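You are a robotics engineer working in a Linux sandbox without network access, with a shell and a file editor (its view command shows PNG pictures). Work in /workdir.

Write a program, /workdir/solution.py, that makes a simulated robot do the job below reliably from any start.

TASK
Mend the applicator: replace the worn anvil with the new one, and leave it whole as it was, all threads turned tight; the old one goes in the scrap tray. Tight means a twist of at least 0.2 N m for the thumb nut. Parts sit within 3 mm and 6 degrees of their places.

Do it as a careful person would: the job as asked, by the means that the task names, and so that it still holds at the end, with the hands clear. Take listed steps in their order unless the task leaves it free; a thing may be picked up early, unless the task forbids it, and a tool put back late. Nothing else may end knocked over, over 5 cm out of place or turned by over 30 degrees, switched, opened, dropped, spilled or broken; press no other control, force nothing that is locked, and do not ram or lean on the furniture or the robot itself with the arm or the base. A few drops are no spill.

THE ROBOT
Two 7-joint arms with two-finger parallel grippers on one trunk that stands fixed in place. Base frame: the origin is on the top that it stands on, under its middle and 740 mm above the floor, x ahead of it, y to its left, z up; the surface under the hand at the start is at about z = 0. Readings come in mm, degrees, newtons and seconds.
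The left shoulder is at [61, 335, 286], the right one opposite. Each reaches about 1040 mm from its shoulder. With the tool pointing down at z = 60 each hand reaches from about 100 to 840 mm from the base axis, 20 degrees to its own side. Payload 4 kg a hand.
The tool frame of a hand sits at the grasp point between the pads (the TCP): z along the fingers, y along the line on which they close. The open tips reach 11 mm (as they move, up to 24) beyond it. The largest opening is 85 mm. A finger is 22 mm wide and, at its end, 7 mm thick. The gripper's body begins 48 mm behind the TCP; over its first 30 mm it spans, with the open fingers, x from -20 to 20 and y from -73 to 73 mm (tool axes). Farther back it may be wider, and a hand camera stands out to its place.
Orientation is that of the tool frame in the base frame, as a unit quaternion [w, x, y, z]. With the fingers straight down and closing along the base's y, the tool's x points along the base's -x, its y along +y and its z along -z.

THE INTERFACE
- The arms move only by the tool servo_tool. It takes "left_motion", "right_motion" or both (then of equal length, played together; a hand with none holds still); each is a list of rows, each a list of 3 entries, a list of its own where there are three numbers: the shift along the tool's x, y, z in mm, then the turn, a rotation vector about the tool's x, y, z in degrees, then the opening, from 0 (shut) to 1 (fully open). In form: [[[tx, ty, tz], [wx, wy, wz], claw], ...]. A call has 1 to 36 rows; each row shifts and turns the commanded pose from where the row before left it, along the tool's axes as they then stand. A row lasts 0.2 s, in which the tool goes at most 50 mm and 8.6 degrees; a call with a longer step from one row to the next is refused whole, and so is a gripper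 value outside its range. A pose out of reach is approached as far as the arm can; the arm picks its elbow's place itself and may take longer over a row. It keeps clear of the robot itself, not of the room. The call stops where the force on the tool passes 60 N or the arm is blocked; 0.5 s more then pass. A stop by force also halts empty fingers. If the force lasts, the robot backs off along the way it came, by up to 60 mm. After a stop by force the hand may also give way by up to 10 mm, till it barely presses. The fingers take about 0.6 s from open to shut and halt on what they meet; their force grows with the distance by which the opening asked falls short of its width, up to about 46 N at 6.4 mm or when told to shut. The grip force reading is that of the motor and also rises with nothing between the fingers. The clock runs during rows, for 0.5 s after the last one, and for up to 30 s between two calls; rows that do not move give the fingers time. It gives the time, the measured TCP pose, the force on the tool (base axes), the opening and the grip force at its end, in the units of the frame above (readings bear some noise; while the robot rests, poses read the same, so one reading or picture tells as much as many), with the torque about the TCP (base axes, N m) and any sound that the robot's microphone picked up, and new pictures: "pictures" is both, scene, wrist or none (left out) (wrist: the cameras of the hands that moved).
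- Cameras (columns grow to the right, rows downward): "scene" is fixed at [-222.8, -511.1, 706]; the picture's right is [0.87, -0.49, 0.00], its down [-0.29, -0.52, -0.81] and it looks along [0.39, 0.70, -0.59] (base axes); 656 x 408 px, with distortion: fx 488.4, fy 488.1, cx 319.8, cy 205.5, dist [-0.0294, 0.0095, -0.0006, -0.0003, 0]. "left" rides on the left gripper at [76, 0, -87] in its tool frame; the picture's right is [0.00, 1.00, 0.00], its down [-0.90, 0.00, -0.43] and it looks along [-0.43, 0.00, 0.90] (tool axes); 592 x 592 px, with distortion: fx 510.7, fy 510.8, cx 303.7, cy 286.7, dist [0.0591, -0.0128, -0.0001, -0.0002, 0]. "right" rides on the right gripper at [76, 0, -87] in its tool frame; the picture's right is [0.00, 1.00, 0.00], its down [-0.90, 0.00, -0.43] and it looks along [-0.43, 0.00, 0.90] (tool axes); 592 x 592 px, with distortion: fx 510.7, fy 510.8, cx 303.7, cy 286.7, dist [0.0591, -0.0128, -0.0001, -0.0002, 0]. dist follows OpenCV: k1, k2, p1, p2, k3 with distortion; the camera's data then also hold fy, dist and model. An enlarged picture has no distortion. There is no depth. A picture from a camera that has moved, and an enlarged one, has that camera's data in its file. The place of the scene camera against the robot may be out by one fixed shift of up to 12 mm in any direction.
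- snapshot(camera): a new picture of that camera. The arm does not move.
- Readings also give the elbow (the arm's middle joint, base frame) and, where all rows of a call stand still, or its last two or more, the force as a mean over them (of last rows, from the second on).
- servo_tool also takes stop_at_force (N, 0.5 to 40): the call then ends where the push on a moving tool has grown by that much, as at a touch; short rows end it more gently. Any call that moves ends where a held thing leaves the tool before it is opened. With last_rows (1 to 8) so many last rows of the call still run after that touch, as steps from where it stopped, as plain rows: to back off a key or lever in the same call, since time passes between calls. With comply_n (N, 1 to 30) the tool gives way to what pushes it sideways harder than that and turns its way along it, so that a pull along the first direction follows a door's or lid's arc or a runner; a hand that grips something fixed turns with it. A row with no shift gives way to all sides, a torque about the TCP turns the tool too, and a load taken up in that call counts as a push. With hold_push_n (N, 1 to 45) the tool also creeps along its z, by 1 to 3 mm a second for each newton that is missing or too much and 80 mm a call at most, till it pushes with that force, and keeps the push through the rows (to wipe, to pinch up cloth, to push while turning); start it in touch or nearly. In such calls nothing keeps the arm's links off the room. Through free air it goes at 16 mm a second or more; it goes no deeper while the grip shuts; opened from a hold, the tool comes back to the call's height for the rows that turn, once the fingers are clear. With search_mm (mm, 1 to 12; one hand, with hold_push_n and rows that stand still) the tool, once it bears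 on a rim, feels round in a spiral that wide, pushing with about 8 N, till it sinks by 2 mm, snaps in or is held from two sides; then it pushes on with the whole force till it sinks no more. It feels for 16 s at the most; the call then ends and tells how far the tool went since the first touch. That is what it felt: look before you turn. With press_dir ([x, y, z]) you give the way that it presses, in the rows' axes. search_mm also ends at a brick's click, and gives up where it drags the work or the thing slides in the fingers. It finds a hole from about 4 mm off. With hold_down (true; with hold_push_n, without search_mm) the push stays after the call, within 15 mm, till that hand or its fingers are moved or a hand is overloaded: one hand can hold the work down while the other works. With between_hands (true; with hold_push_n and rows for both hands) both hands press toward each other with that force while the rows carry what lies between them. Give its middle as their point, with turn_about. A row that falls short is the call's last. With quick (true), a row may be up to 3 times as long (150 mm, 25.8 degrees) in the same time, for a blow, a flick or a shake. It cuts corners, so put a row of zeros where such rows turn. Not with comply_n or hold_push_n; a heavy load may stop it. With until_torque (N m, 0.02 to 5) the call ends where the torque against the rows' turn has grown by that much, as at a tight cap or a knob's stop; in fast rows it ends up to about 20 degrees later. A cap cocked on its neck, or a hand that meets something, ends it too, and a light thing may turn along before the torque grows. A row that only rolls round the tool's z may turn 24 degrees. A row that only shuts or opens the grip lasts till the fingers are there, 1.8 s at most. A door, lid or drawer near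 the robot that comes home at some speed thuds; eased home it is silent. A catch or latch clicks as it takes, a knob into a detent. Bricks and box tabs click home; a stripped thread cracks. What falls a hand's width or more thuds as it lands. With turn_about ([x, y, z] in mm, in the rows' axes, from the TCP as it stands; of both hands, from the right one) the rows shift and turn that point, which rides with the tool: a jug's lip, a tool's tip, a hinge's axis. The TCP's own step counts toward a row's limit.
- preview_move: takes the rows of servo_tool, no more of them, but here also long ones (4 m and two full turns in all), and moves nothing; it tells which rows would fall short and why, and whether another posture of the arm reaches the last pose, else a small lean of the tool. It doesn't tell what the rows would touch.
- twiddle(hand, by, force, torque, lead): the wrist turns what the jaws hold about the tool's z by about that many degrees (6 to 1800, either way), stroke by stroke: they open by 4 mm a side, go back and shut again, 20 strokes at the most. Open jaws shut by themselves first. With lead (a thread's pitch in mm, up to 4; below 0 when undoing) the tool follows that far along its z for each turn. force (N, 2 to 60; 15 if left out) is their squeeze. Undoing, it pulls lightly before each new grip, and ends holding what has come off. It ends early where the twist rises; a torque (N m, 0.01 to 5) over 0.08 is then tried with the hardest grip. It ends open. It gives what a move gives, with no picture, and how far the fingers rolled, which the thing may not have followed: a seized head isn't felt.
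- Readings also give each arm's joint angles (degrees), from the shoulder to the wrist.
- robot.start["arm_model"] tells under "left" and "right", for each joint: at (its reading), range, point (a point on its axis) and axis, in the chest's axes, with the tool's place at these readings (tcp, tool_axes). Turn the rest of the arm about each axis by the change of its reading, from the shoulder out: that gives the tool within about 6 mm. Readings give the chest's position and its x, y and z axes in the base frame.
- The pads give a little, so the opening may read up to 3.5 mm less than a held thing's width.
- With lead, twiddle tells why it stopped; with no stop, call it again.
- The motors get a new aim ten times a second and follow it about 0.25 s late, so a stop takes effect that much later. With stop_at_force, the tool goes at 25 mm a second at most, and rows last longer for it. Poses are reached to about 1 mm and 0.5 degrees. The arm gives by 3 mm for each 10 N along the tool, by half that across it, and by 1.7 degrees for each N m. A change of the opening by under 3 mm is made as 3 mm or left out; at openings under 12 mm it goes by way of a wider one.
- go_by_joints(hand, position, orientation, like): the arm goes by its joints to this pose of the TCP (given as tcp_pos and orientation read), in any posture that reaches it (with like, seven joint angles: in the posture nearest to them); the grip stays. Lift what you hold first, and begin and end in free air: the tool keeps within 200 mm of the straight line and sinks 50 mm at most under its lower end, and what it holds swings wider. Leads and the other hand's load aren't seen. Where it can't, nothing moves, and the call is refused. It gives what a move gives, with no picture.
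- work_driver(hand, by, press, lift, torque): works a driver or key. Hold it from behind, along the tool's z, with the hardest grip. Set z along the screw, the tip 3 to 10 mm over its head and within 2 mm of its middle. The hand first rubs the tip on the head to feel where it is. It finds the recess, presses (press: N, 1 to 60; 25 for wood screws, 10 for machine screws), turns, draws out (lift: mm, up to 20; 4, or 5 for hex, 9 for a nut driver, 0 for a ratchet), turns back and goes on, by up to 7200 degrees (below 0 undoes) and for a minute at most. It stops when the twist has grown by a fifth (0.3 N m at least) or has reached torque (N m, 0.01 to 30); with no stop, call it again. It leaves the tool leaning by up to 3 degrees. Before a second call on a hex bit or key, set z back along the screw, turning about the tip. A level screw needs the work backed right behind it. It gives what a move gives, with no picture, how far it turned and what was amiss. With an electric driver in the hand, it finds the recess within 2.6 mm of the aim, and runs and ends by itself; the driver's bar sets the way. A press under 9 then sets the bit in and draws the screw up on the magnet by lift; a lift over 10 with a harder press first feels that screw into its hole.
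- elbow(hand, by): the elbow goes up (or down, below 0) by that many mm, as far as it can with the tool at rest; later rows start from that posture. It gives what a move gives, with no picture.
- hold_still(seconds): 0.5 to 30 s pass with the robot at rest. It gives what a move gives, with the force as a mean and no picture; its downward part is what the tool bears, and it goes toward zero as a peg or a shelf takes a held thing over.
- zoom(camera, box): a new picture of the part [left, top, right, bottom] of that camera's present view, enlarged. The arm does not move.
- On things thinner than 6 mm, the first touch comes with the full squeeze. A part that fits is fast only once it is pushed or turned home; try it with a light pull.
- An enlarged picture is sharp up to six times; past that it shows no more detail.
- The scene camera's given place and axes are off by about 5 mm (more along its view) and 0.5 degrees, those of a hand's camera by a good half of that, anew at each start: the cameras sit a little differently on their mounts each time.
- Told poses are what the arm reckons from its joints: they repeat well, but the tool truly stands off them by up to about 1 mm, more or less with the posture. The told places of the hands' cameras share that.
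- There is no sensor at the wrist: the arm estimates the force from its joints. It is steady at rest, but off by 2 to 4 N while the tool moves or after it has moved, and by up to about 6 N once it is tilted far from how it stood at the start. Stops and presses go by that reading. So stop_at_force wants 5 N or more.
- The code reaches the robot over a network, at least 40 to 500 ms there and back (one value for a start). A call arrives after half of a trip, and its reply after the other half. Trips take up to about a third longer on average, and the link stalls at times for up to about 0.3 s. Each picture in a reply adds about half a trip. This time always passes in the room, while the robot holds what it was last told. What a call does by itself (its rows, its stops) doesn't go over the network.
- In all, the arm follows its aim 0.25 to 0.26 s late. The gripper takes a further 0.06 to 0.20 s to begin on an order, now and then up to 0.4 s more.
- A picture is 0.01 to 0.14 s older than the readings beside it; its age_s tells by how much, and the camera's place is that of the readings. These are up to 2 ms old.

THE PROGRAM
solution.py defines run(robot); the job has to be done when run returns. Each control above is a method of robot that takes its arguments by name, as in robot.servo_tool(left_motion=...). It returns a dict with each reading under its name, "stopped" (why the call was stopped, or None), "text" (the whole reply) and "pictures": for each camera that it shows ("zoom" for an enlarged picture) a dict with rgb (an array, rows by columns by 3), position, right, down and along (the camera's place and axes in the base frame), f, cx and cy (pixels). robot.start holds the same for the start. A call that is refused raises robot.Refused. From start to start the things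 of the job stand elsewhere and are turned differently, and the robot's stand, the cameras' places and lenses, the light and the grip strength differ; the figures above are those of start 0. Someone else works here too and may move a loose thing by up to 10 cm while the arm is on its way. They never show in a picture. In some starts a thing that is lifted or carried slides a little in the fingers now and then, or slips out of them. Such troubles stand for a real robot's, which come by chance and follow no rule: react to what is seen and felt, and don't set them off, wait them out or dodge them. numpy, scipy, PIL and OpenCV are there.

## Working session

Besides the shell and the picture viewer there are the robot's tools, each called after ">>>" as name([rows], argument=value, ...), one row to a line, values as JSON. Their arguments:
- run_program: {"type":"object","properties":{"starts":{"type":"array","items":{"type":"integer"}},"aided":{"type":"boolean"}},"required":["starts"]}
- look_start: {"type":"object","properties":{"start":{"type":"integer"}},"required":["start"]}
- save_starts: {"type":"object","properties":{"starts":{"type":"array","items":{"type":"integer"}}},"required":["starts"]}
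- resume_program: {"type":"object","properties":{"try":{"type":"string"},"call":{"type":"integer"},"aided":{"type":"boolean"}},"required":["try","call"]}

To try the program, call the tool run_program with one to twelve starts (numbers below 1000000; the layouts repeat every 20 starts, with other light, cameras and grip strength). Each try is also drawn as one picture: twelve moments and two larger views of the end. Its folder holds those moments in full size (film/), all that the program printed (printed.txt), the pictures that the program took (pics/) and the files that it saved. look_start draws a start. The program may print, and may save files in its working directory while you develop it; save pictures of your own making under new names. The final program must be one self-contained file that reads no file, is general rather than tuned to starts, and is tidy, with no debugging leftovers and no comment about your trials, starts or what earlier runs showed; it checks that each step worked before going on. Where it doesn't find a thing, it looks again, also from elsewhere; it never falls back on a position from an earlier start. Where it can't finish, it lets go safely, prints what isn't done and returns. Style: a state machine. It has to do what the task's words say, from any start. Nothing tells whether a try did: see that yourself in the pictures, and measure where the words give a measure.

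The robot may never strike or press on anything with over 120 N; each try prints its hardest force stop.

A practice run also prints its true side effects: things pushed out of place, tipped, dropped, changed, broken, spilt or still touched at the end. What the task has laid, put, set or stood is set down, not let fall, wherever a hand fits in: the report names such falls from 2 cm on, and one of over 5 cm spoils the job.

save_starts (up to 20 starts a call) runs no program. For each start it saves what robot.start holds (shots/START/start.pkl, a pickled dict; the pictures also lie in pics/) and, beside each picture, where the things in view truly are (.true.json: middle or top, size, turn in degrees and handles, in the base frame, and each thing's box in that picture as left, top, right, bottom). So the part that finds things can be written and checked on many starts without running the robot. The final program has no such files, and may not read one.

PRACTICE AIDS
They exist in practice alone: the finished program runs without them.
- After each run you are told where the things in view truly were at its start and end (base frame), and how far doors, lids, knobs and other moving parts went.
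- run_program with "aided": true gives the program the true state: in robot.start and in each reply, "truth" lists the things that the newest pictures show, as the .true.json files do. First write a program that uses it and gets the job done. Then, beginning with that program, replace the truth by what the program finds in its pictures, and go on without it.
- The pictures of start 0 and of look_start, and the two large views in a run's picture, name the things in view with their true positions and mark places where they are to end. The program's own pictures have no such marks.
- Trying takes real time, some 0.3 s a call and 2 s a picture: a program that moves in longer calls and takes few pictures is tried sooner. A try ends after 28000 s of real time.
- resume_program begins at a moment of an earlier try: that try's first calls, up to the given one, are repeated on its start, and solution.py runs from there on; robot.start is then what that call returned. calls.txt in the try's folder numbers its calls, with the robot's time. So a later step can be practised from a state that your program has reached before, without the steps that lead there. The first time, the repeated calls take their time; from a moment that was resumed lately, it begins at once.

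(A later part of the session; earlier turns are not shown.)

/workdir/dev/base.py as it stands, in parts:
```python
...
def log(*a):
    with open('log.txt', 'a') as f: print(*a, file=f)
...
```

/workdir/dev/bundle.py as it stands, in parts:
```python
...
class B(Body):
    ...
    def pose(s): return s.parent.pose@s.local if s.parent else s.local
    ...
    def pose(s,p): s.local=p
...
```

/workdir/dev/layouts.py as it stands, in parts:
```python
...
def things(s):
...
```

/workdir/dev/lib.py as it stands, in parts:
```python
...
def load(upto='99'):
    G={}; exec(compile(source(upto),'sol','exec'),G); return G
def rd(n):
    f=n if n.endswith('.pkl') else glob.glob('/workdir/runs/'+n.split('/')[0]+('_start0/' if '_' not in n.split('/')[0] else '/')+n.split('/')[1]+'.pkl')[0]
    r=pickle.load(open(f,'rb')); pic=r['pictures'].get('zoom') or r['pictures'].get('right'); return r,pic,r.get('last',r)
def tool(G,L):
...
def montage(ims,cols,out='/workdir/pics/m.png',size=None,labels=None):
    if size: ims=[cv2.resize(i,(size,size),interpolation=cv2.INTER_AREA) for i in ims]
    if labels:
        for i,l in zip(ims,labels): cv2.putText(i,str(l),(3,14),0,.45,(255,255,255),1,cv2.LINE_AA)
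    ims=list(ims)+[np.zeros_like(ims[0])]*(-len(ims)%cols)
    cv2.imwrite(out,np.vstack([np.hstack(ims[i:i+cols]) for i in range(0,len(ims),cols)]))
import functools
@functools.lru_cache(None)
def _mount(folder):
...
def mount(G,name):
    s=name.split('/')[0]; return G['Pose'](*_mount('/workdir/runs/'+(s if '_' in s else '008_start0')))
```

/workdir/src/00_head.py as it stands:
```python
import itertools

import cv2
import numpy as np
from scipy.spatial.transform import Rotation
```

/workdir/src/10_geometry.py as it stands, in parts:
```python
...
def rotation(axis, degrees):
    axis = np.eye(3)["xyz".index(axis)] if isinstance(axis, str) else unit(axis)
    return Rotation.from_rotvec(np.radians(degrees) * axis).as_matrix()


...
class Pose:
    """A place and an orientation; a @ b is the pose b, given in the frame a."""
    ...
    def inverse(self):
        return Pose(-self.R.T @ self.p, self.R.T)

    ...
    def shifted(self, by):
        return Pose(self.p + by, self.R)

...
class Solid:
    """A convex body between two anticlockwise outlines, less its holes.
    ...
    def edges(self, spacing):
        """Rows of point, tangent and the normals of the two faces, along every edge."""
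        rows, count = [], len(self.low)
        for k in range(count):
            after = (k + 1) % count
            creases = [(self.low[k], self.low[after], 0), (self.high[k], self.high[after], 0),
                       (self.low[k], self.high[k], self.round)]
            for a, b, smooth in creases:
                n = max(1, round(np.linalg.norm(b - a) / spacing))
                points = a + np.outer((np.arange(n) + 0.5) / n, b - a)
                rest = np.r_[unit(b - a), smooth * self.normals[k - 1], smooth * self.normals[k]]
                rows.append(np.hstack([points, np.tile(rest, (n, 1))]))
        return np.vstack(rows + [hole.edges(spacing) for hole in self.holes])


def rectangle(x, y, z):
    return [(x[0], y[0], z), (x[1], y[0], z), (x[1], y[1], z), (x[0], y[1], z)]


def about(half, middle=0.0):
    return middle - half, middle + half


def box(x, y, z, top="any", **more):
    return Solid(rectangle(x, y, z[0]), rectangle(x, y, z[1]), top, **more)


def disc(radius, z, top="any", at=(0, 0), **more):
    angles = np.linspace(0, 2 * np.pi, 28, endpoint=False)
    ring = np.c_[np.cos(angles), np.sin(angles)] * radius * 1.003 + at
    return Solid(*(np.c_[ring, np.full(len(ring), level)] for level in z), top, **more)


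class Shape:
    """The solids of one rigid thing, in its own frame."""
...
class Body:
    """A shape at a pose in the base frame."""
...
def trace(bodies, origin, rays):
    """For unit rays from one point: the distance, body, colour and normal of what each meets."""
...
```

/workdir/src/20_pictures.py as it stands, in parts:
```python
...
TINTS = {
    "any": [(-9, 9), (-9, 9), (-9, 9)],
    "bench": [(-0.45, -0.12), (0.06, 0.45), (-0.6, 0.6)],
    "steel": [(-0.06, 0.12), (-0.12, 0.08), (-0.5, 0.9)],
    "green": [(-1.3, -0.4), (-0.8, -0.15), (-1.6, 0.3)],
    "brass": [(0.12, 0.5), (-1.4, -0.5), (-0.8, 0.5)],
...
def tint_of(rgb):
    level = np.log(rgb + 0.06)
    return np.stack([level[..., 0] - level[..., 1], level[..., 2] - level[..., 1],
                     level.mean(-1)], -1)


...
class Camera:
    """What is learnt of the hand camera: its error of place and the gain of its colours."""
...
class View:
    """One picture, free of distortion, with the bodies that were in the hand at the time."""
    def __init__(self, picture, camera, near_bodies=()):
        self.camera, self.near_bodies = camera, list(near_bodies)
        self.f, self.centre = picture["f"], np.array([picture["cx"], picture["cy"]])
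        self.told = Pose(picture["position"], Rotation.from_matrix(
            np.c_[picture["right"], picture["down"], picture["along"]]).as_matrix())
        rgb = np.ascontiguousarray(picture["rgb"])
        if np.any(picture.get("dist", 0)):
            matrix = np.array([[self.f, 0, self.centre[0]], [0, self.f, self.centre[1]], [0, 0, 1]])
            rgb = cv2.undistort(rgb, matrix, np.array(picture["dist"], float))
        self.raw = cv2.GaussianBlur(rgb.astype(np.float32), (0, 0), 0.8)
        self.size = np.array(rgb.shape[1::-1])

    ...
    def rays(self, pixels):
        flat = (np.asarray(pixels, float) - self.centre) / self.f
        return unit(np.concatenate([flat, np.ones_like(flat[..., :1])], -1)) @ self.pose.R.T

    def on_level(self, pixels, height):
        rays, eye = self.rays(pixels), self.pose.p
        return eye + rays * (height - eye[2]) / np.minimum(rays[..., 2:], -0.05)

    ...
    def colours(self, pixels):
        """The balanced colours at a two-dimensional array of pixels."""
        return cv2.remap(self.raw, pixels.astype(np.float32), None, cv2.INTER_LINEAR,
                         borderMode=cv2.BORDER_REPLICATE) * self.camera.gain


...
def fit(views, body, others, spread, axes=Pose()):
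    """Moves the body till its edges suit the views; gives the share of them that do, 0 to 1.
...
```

View /workdir/pics/m.png

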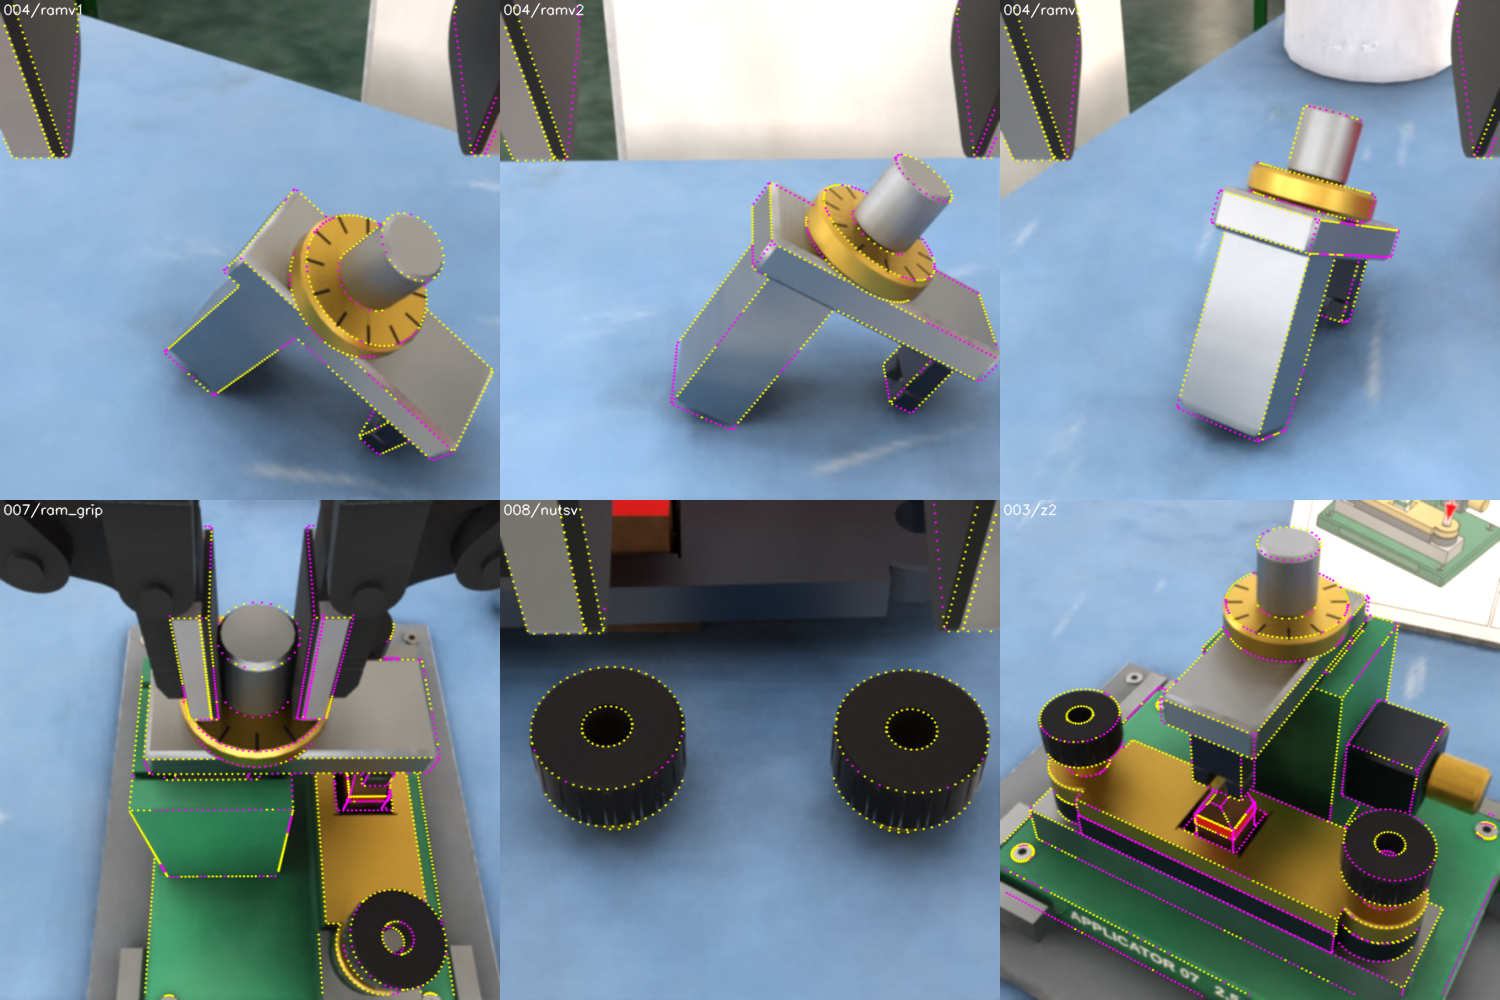

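```bash
cd /workdir; cp dev/dims_new.json dev/dims.json; cat > src/30_shapes.py <<'E'
# ---------------------------------------------------------------- shapes, in mm

def plate_shape(thickness, window, top, side):
    z = (0, thickness)
    eyes = [disc(13.4, z, top, (0, y), side=side, holes=[disc(4.5, z, at=(0, y))]) for y in (-54, 54)]
    return Shape(box(about(16), about(47), z, top, side=side,
                     holes=[box(about(window), about(window), z)]), *eyes)


def anvil_shape(top, side, band):
    post = about(6.75)
    roof = Solid(rectangle(post, post, 35.6), rectangle(about(5.85), about(2), 43), top, side)
    return Shape(box(about(8), about(12), (0, 11.3), top, side=side),
                 box(post, post, (11.3, 31.3), side),
                 box(about(6.95), about(6.95), (31.3, 35.6), band), roof, spacing=1)


def tip_reach(opening):
    """How far the finger tips stand beyond the tool's origin."""
    return 24.3 - 13.3 * (max(opening - 10, 0) / 75) ** 2.3


@functools.cache
def fingers_shape(opening):
    """The fingers as the hand camera sees them."""
    tip, solids = tip_reach(opening) - 4.45, []
    for side in (-1, 1):
        def out(inner, outer):
            return sorted((side * (opening / 2 + inner), side * (opening / 2 + outer)))
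        pad = (tip - 33.7, tip)
        solids += [box(about(11), out(0, 1.5), pad, "dark"), box(about(11), out(1.5, 6.5), pad),
                   box(about(8), out(6.5, 16), (tip - 38, tip - 1), "dark", exact=False),
                   Solid(rectangle(about(18), out(-4, 55), tip - 80),
                         rectangle(about(13), out(3, 23), tip - 35), "dark", exact=False)]
    return Shape(*solids, spacing=1)


@functools.cache
def hand_points(opening):
    """Points all over the fingers, gripper, camera and wrist, for finding room."""
    tip, half = tip_reach(opening), opening / 2
    solids = [Solid(rectangle(about(20), about(max(60, half + 31)), -52),
                    rectangle(about(14), about(half + 23), tip - 38), "any"),
              box(about(20), about(max(60, half + 31)), (-80, -52)), disc(46, (-170, -80)),
              box((40, 100), about(48), (-120, -72)), disc(48, (-340, -170))]
    for side in (-1, 1):
        solids += [box(about(11), sorted((side * half, side * (half + 7))), (tip - 38, tip)),
                   box(about(9), sorted((side * half, side * (half + 16))), (tip - 38, tip - 6))]
    return np.vstack([solid.outline(10 if solid.radius < 60 else 25) for solid in solids])


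FRAME = Shape(
    box(about(54.7), about(79.6), (8, 24.1), "green"),
    box((-38.1, -5.9), about(70.1), (24.1, 40), "steel", side="any",
        holes=[box(about(9.4, -22), about(13.4), (28, 40))]),
    box((6.6, 49.2), about(24.3), (24.1, 98.2), "green", holes=[box(about(12.7, 27.9), about(15.7), (40, 98.2))]),
    *(disc(3.8, (40, 71.2), "steel", (-22, y), side="any") for y in (-54, 54)),
    *(disc(3.85, (24.1, 24.8), "steel", (x, y), side="any") for x in (-46.1, 46.1) for y in (-70.2, 70.2)),
    box((15, 40.3), (-48.6, -24.3), (48, 72.5), "dark", exact=False),
    box(about(8, 28), (-68, -48.6), (52, 68), exact=False))
NEST = Shape(
    box(about(81), about(106), (0, 8), "any", exact=False),
    *(box(sorted((i * a, i * 64)), sorted((j * b, j * 89)), (8, 20), exact=False)
      for i in (-1, 1) for j in (-1, 1) for a, b in ((56, 48), (24, 81))))
KEEPER = plate_shape(10, 8.5, "dark", "dark")
GUIDE = plate_shape(8, 9.6, "brass", "any")
NEW_ANVIL = anvil_shape("steel", "any", "green")
WORN_ANVIL = anvil_shape("brown", "brown", "red")
NUT = Shape(disc(12.8, (9.5, 21), "dark", holes=[disc(4.25, (9.5, 21))]), disc(7.4, (0, 9.5)), spacing=1)
RAM = Shape(
    box(about(10), about(13), (3.5, 54), "steel", side="any"),
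    Solid(rectangle(about(8), about(11), 0), rectangle(about(10), about(13), 3.5), "any", exact=False),
    box((-58, 16), about(15), (54, 63), "steel", side="any"),
    box((-54, -46), about(8.4), (29.6, 54), "dark", exact=False),
    disc(18, (64.4, 72.8), "brass", (-12, 0)),
    disc(8.9, (72.8, 92), "steel", (-12, 0), side="any"))
TRAY = Shape(box(about(58), about(73), (0, 40), "red", holes=[box(about(47), about(62), (6, 40))]), spacing=3)
LEAFLET = Shape(Solid(rectangle((0, 193), about(210), 0), rectangle((140, 150), about(210), 265),
                      "any", exact=False))
TRUNK = Body(Shape(
    disc(47, (0, 70), exact=False), box((-100, 82), about(32), (65, 115), exact=False),
    Solid(rectangle(about(22), about(22), 115), rectangle(about(22, -200), about(22), 700), "any", exact=False),
    *(disc(52, (0, 400), at=(60, y), exact=False) for y in (-330, 330))), Pose())
E
python - <<'E'
s=open('/workdir/src/00_head.py').read().replace("import itertools","import functools\nimport itertools"); open('/workdir/src/00_head.py','w').write(s)
s=open('/workdir/src/10_geometry.py').read()
s=s.replace('''        return np.vstack(rows + [hole.edges(spacing) for hole in self.holes])
''','''        return np.vstack(rows + [hole.edges(spacing) for hole in self.holes])

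    def outline(self, spacing):
        """Points along the outer edges, corners included."""
        step = 2 if self.round else 1
        bare = Solid(self.low[::step], self.high[::step], self.top)
        return np.vstack([bare.corners, bare.edges(spacing)[:, :3]])
''')
open('/workdir/src/10_geometry.py','w').write(s)
E
cat > dev/c1.py <<'E'
import sys; sys.path.insert(0,'/workdir/dev')
from lib import *; import layouts
G=load('30'); globals().update({k:v for k,v in G.items() if not k.startswith('__')})
def truth_scene(s):
    T=layouts.things(s%20); F=Pose([*T['applicator frame']['centre'][:2],0]); t=T['leaflet']; a=T['new anvil']
    return [Body(FRAME,F),Body(NEST,F),Body(WORN_ANVIL,F@Pose((-22,0,28))),Body(KEEPER,F@Pose((-22,0,40))),Body(GUIDE,F@Pose((-22,0,50))),Body(NUT,F@Pose((-22,54,58))),Body(NUT,F@Pose((-22,-54,58))),Body(RAM,F@Pose((28,0,46))),
      Body(TRAY,F.shifted([-20,-320,0])),Body(LEAFLET,Pose([*t['centre'][:2],0],rotation('z',t['yaw']+90))@Pose((-96.5,0,0))),Body(NEW_ANVIL,Pose([*a['centre'][:2],0],rotation('z',a['yaw']+90))),TRUNK]
def view_of(name,cam):
    r,pic,L=rd(name); v=View(pic,cam); v.near_bodies=[Body(fingers_shape(round(L['right_gripper_width'])),v.told@mount(G,name).inverse())]; return v
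def wire(v,bodies):
    im=np.clip(v.raw[...,::-1]*1.4,0,255).astype(np.uint8); g=np.stack(np.meshgrid(np.arange(592),np.arange(592)),-1).reshape(-1,2)
    dist,which,col,nrm=trace(bodies+v.near_bodies,v.pose.p,v.rays(g)); k=(which*50+np.round(nrm@[3,5,7]/3)).reshape(592,592)
    e=(k!=np.roll(k,1,0))|(k!=np.roll(k,1,1)); im[e]=(0,255,255); return im[::-1,::-1].copy()
def dirname(s): return f'{9+(s>31):03d}_start{s}'
if __name__=='__main__':
    ims=[]
    for s in (20,23):
        for n in('sC','sA','sB'): ims.append(wire(view_of(f'{dirname(s)}/{n}',Camera()),truth_scene(s)))
    montage(ims,3,size=500)
E
rm -f pics/m.png; time python dev/c1.py
```

```text
real	0m4.788s
user	0m7.705s
sys	0m0.838s
```

View /workdir/pics/m.png

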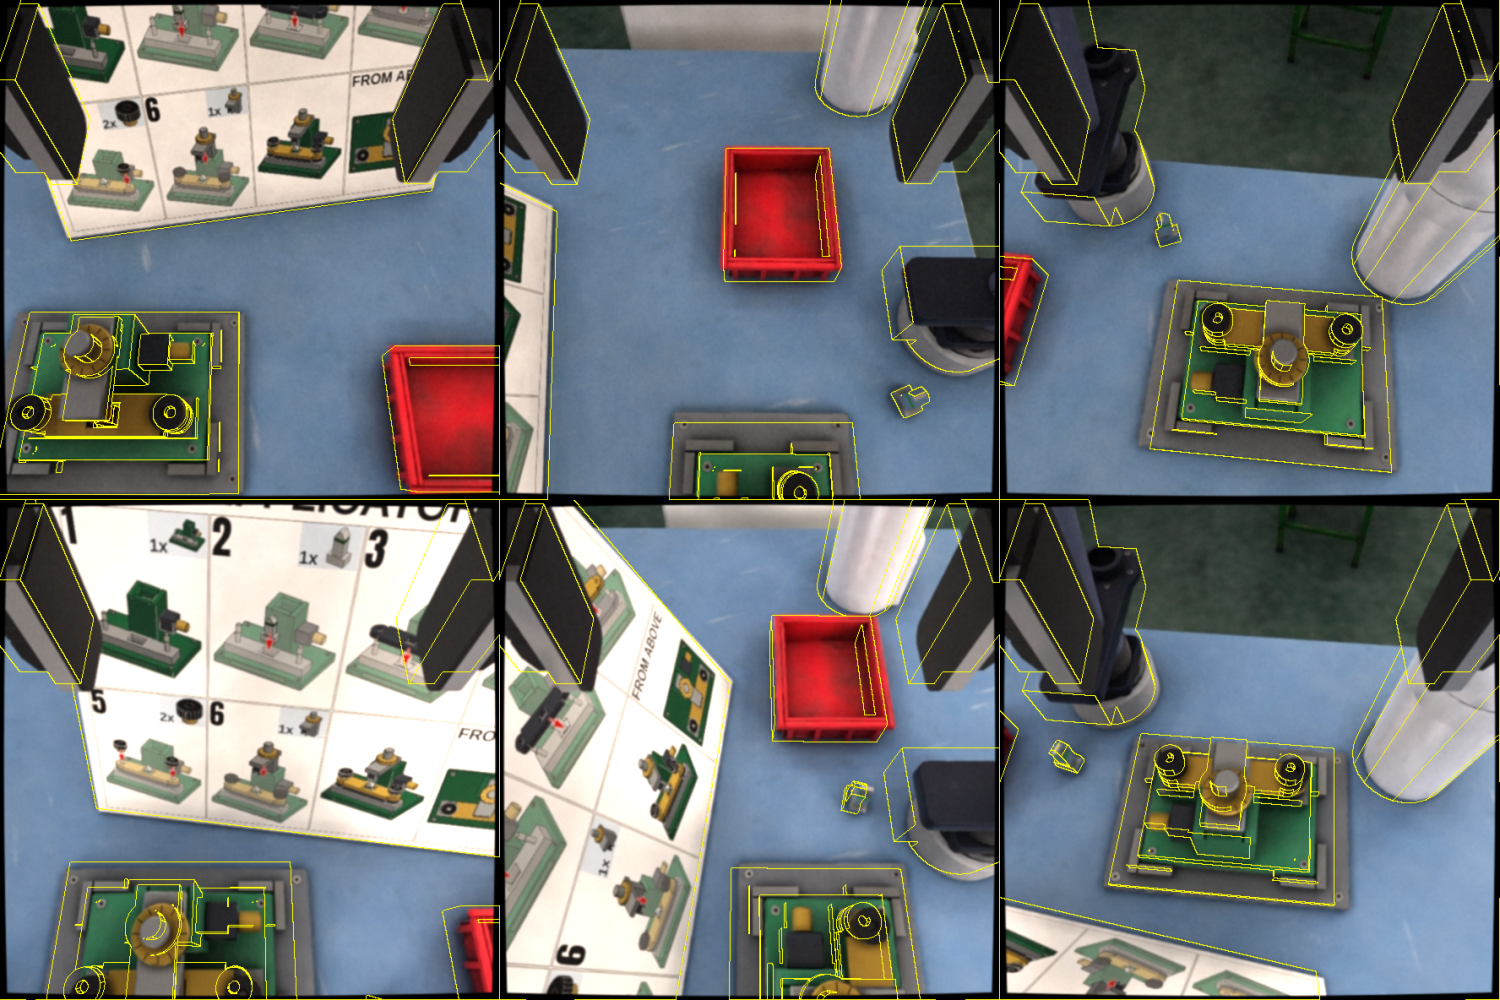

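```bash
cd /workdir; python - <<'E'
s=open('src/30_shapes.py').read().replace("about(81), about(106)","about(82), about(114)").replace("box((-100, 82), about(32), (65, 115)","box((-100, 72), about(30), (65, 112)"); open('src/30_shapes.py','w').write(s)
s=open('src/20_pictures.py').read()
a=s.index("        rgb = np.ascontiguousarray"); b=s.index("        self.raw =")
s=s[:a]+s[b:].replace("rgb.astype(np.float32)",'picture["rgb"].astype(np.float32)',1).replace("rgb.shape[1::-1]","self.raw.shape[1::-1]",1); open('src/20_pictures.py','w').write(s)
s=open('dev/lib.py').read()
s=s.replace("; return r,pic,r.get('last',r)","""
    if pic is not None and np.any(pic.get('dist',0)):
        K=np.array([[pic['f'],0,pic['cx']],[0,pic['f'],pic['cy']],[0,0,1]]); K2=K.copy(); K2[0,0]=K2[1,1]=pic['f']*1.02
        m=cv2.initUndistortRectifyMap(K,np.array(pic['dist'],float),None,K2,(592,592),cv2.CV_32FC1)
        pic={**pic,'rgb':cv2.remap(np.ascontiguousarray(pic['rgb']),*m,cv2.INTER_CUBIC,borderMode=cv2.BORDER_REPLICATE),'f':K2[0,0],'dist':0}
    return r,pic,r.get('last',r)"""); open('dev/lib.py','w').write(s)
E
cat > dev/c2.py <<'E'
from c1 import *
from collections import defaultdict
ST=[s for s in range(20,40) if s!=34]; out={}
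for s in ST:
    cam=Camera(); sc=truth_scene(s); px=defaultdict(list)
    v=view_of(f'{dirname(s)}/sA',cam); x=v.raw.reshape(-1,3); m=(x[:,2]>x[:,0]*1.2)&(x[:,1]>45); med=np.median(x[m],0); cam.gain[:]=1/np.exp(np.log(med).mean())
    for n in('sA','sB','sC','c0','c1','c2','a0','a1','a2'):
        try: v=view_of(f'{dirname(s)}/{n}',cam)
        except IndexError: continue
        if n[0]!='s':
            b=sc[10] if n[0]=='a' else sc[0]; P0=b.pose; fit([v],b,sc,[4,4,3,.01,.01,.5]); v.told=P0@b.pose.inverse()@v.told; b.pose=P0
        g=np.stack(np.meshgrid(np.arange(0,592,2),np.arange(0,592,2)),-1); dist,which,col,nrm=trace(sc+v.near_bodies,v.pose.p,v.rays(g.reshape(-1,2)))
        gp=v.on_level(g.reshape(-1,2),0); up=nrm[:,2]>.75; lab=np.where(which<0,np.where((gp[:,0]>0)&(gp[:,0]<450)&(np.abs(gp[:,1])<380),999,998),which*20+col*2+up).reshape(296,296).astype(np.float32)
        k=np.ones((9,9) if n[0]=='s' else (3,3),np.uint8); ok=(cv2.erode(lab,k)==cv2.dilate(lab,k)); t=tint_of(v.colours(g))
        for l in np.unique(lab[ok]).astype(int):
            if l==998: continue
            key='bench' if l==999 else 'frame nest worn keeper guide nut nut ram tray leaflet new trunk hand'.split()[l//20]+'.'+list(TINTS)[l%20//2]+('^' if l%2 else '|')
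            px[key].append(t[ok&(lab==l)])
    out[s]={k:np.vstack(v) for k,v in px.items()}
    L=out[s]['leaflet.any|']; L=L[L[:,2]>np.percentile(L[:,2],40)]; out[s]['white']=L
    print(s,med,'bench',np.median(out[s]['bench'],0),'nest',np.median(out[s]['nest.any^'],0),'white',np.median(L,0),'steel',np.median(out[s]['ram.steel^'],0),flush=True)
pickle.dump({s:{k:v[np.random.permutation(len(v))[:3000]] for k,v in o.items()} for s,o in out.items()},open('/workdir/dev/tints.pkl','wb'))
E
time python dev/c2.py; python - <<'E'
import pickle,numpy as np
np.set_printoptions(suppress=True,precision=2,linewidth=200)
o=pickle.load(open('/workdir/dev/tints.pkl','rb'))
for k in sorted({k for s in o.values() for k in s}):
    if k.startswith(('hand','leaf')): continue
    X=np.vstack([s[k][:500] for s in o.values() if k in s]); p=np.percentile(X,[3,50,97],0); print(f'{k:15s}',len(X),p[:,0],p[:,1],p[:,2])
E
```

```text
20 [ 71.42  87.46 105.47] bench [-0.19  0.18  0.11] nest [ 0.03 -0.01 -0.21] white [ 0.08 -0.07  0.64] steel [ 0.05 -0.03 -0.06]
21 [ 76.84  91.69 111.28] bench [-0.17  0.18  0.12] nest [ 0.05 -0.   -0.24] white [ 0.09 -0.05  0.54] steel [ 0.06 -0.01 -0.22]
22 [ 73.94 100.31 130.07] bench [-0.29  0.25  0.03] nest [-0.08  0.06 -0.25] white [-0.01 -0.    0.59] steel [-0.05  0.01 -0.1 ]
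23 [ 82.01  99.48 121.14] bench [-0.18  0.19  0.07] nest [ 0.01  0.01 -0.18] white [ 0.06 -0.05  0.64] steel [ 0.04 -0.04  0.08]
24 [66.74 83.95 99.53] bench [-0.21  0.16  0.07] nest [-0.01 -0.04 -0.26] white [ 0.06 -0.09  0.65] steel [ 0.03 -0.07  0.03]
25 [ 69.91  91.56 118.97] bench [-0.26  0.25 -0.01] nest [-0.04  0.06 -0.33] white [ 0.02 -0.03  0.59] steel [-0.01 -0.01 -0.09]
26 [ 77.19  90.15 107.03] bench [-0.15  0.16  0.06] nest [ 0.07 -0.03 -0.17] white [ 0.1  -0.06  0.69] steel [ 0.08 -0.03 -0.01]
27 [ 75.28  94.28 120.14] bench [-0.21  0.23  0.03] nest [-0.    0.04 -0.32] white [ 0.06 -0.02  0.56] steel [ 0.04 -0.01 -0.24]
28 [64.94 79.84 95.82] bench [-0.2   0.17  0.  ] nest [ 0.03 -0.03 -0.35] white [ 0.08 -0.08  0.52] steel [ 0.05 -0.04 -0.14]
29 [ 72.56  87.75 104.01] bench [-0.18  0.16  0.13] nest [ 0.04 -0.04 -0.22] white [ 0.08 -0.09  0.71] steel [ 0.06 -0.05 -0.04]
30 [ 70.48  91.16 112.34] bench [-0.24  0.2   0.09] nest [-0.03  0.01 -0.21] white [ 0.03 -0.06  0.6 ] steel [-0.   -0.04 -0.01]
31 [ 68.5   83.   100.41] bench [-0.18  0.18  0.09] nest [ 0.04 -0.02 -0.18] white [ 0.09 -0.08  0.62] steel [ 0.07 -0.07  0.03]
32 [ 69.24  85.02 105.38] bench [-0.19  0.21  0.08] nest [ 0.01  0.02 -0.28] white [ 0.06 -0.04  0.68] steel [0.03 0.   0.02]
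33 [ 62.79  78.97 102.52] bench [-0.21  0.25  0.15] nest [ 0.    0.05 -0.19] white [ 0.06 -0.02  0.66] steel [ 0.03 -0.01 -0.03]
35 [56.39 74.96 92.62] bench [-0.27  0.2   0.16] nest [-0.05 -0.   -0.19] white [ 0.02 -0.06  0.68] steel [-0.01 -0.03  0.1 ]
36 [ 86.24 104.09 118.  ] bench [-0.18  0.12  0.12] nest [ 0.03 -0.07 -0.16] white [ 0.09 -0.12  0.58] steel [ 0.07 -0.11 -0.04]
37 [ 71.36  93.81 111.86] bench [-0.26  0.17  0.05] nest [-0.04 -0.03 -0.17] white [ 0.01 -0.08  0.53] steel [-0.02 -0.05 -0.16]
38 [ 67.61  88.24 109.88] bench [-0.25  0.21  0.11] nest [-0.03  0.01 -0.18] white [ 0.03 -0.05  0.63] steel [ 0.01 -0.02 -0.01]
39 [ 98.13 130.74 175.24] bench [-0.28  0.28  0.14] nest [-0.07  0.1  -0.18] white [-0.01  0.04  0.61] steel [-0.03  0.05 -0.1 ]
bench           9500 [-0.3  -0.21 -0.14] [0.12 0.19 0.28] [-0.26  0.08  0.26]
frame.any^      9500 [-0.55  0.23  0.32] [-0.96 -0.83 -0.02] [-0.95 -0.22  0.14]
frame.any|      9500 [-0.85 -0.65  0.18] [-0.92 -0.31 -0.13] [-1.42 -1.02 -0.42]
frame.dark^     9500 [-0.12 -0.02  0.06] [-0.01  0.08  0.15] [-1.35 -0.98 -0.71]
frame.dark|     9294 [-0.44 -0.27  0.01] [-0.21 -0.04  0.12] [-2.21 -1.71 -0.86]
frame.green^    9500 [-0.84 -0.68 -0.47] [-0.44 -0.35 -0.22] [-1.38 -0.59 -0.22]
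frame.green|    9500 [-1.02 -0.74 -0.31] [-0.47 -0.36 -0.19] [-1.5  -0.73 -0.4 ]
frame.steel^    9500 [-0.06  0.03  0.1 ] [-0.12 -0.04  0.04] [-1.23 -0.37  0.12]
guide.any|      7714 [-0.5  -0.23  0.02] [-1.16 -0.81 -0.57] [-1.46 -1.   -0.78]
guide.brass^    9500 [0.18 0.28 0.36] [-1.   -0.88 -0.72] [-1.33 -0.45 -0.18]
keeper.dark|    9290 [-0.73 -0.49 -0.18] [-0.31 -0.14  0.01] [-2.1  -1.55 -1.23]
nest.any^       9500 [-0.18 -0.    0.07] [-0.08 -0.    0.15] [-0.75 -0.22  0.06]
nest.any|       7689 [-0.15 -0.02  0.06] [-0.07  0.01  0.12] [-1.18 -0.59 -0.  ]
new.any|        9500 [-0.35 -0.18  0.05] [-0.05  0.16  0.29] [-0.44 -0.07  0.29]
new.green|      9167 [-1.21 -1.01 -0.54] [-0.73 -0.62 -0.19] [-0.87 -0.54 -0.2 ]
new.steel^      9500 [-0.06  0.03  0.1 ] [-0.12 -0.06  0.03] [-0.31  0.17  0.49]
nut.dark^       9500 [-0.04  0.06  0.14] [-0.1 -0.   0.1] [-1.53 -1.3  -1.1 ]
nut.dark|       9500 [-0.13  0.02  0.21] [-0.36 -0.07  0.08] [-2.3  -1.65 -0.97]
ram.any|        9500 [-0.57  0.06  0.19] [-0.39 -0.21  0.07] [-1.06 -0.67 -0.35]
ram.brass^      9500 [0.17 0.26 0.33] [-0.96 -0.84 -0.64] [-1.04 -0.33  0.01]
ram.brass|      9364 [-0.13  0.21  0.32] [-1.08 -0.78 -0.61] [-1.08 -0.38  0.31]
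ram.dark|       4024 [-0.17  0.01  0.38] [-0.4   0.02  0.18] [-1.69 -1.36 -0.9 ]
ram.steel^      9500 [-0.05  0.03  0.1 ] [-0.15 -0.03  0.05] [-0.41 -0.06  0.18]
tray.red^       9500 [1.09 1.48 1.82] [-0.04  0.08  0.22] [-1.02 -0.64 -0.34]
tray.red|       9088 [-0.14  1.42  2.13] [0.04 0.19 0.3 ] [-1.71 -1.25 -0.54]
trunk.any^      9500 [-0.17 -0.01  0.07] [0.01 0.16 0.26] [-1.82 -1.12  0.04]
trunk.any|      9500 [-0.21  0.    0.07] [-0.04  0.02  0.26] [-1.38  0.2   0.47]
white           9500 [-0.02  0.06  0.1 ] [-0.12 -0.06  0.04] [0.4  0.61 0.77]
worn.brown^     193 [0.28 0.4  0.45] [-0.49 -0.41 -0.28] [-1.4  -1.12 -0.98]
worn.brown|     4518 [0.23 0.4  0.79] [-0.57 -0.42 -0.22] [-2.27 -1.15 -0.81]
worn.red|       70 [1.24 1.46 1.59] [-0.35 -0.27 -0.16] [-1.49 -1.06 -0.6 ]
real	0m43.406s
user	1m21.668s
sys	0m2.075s
```

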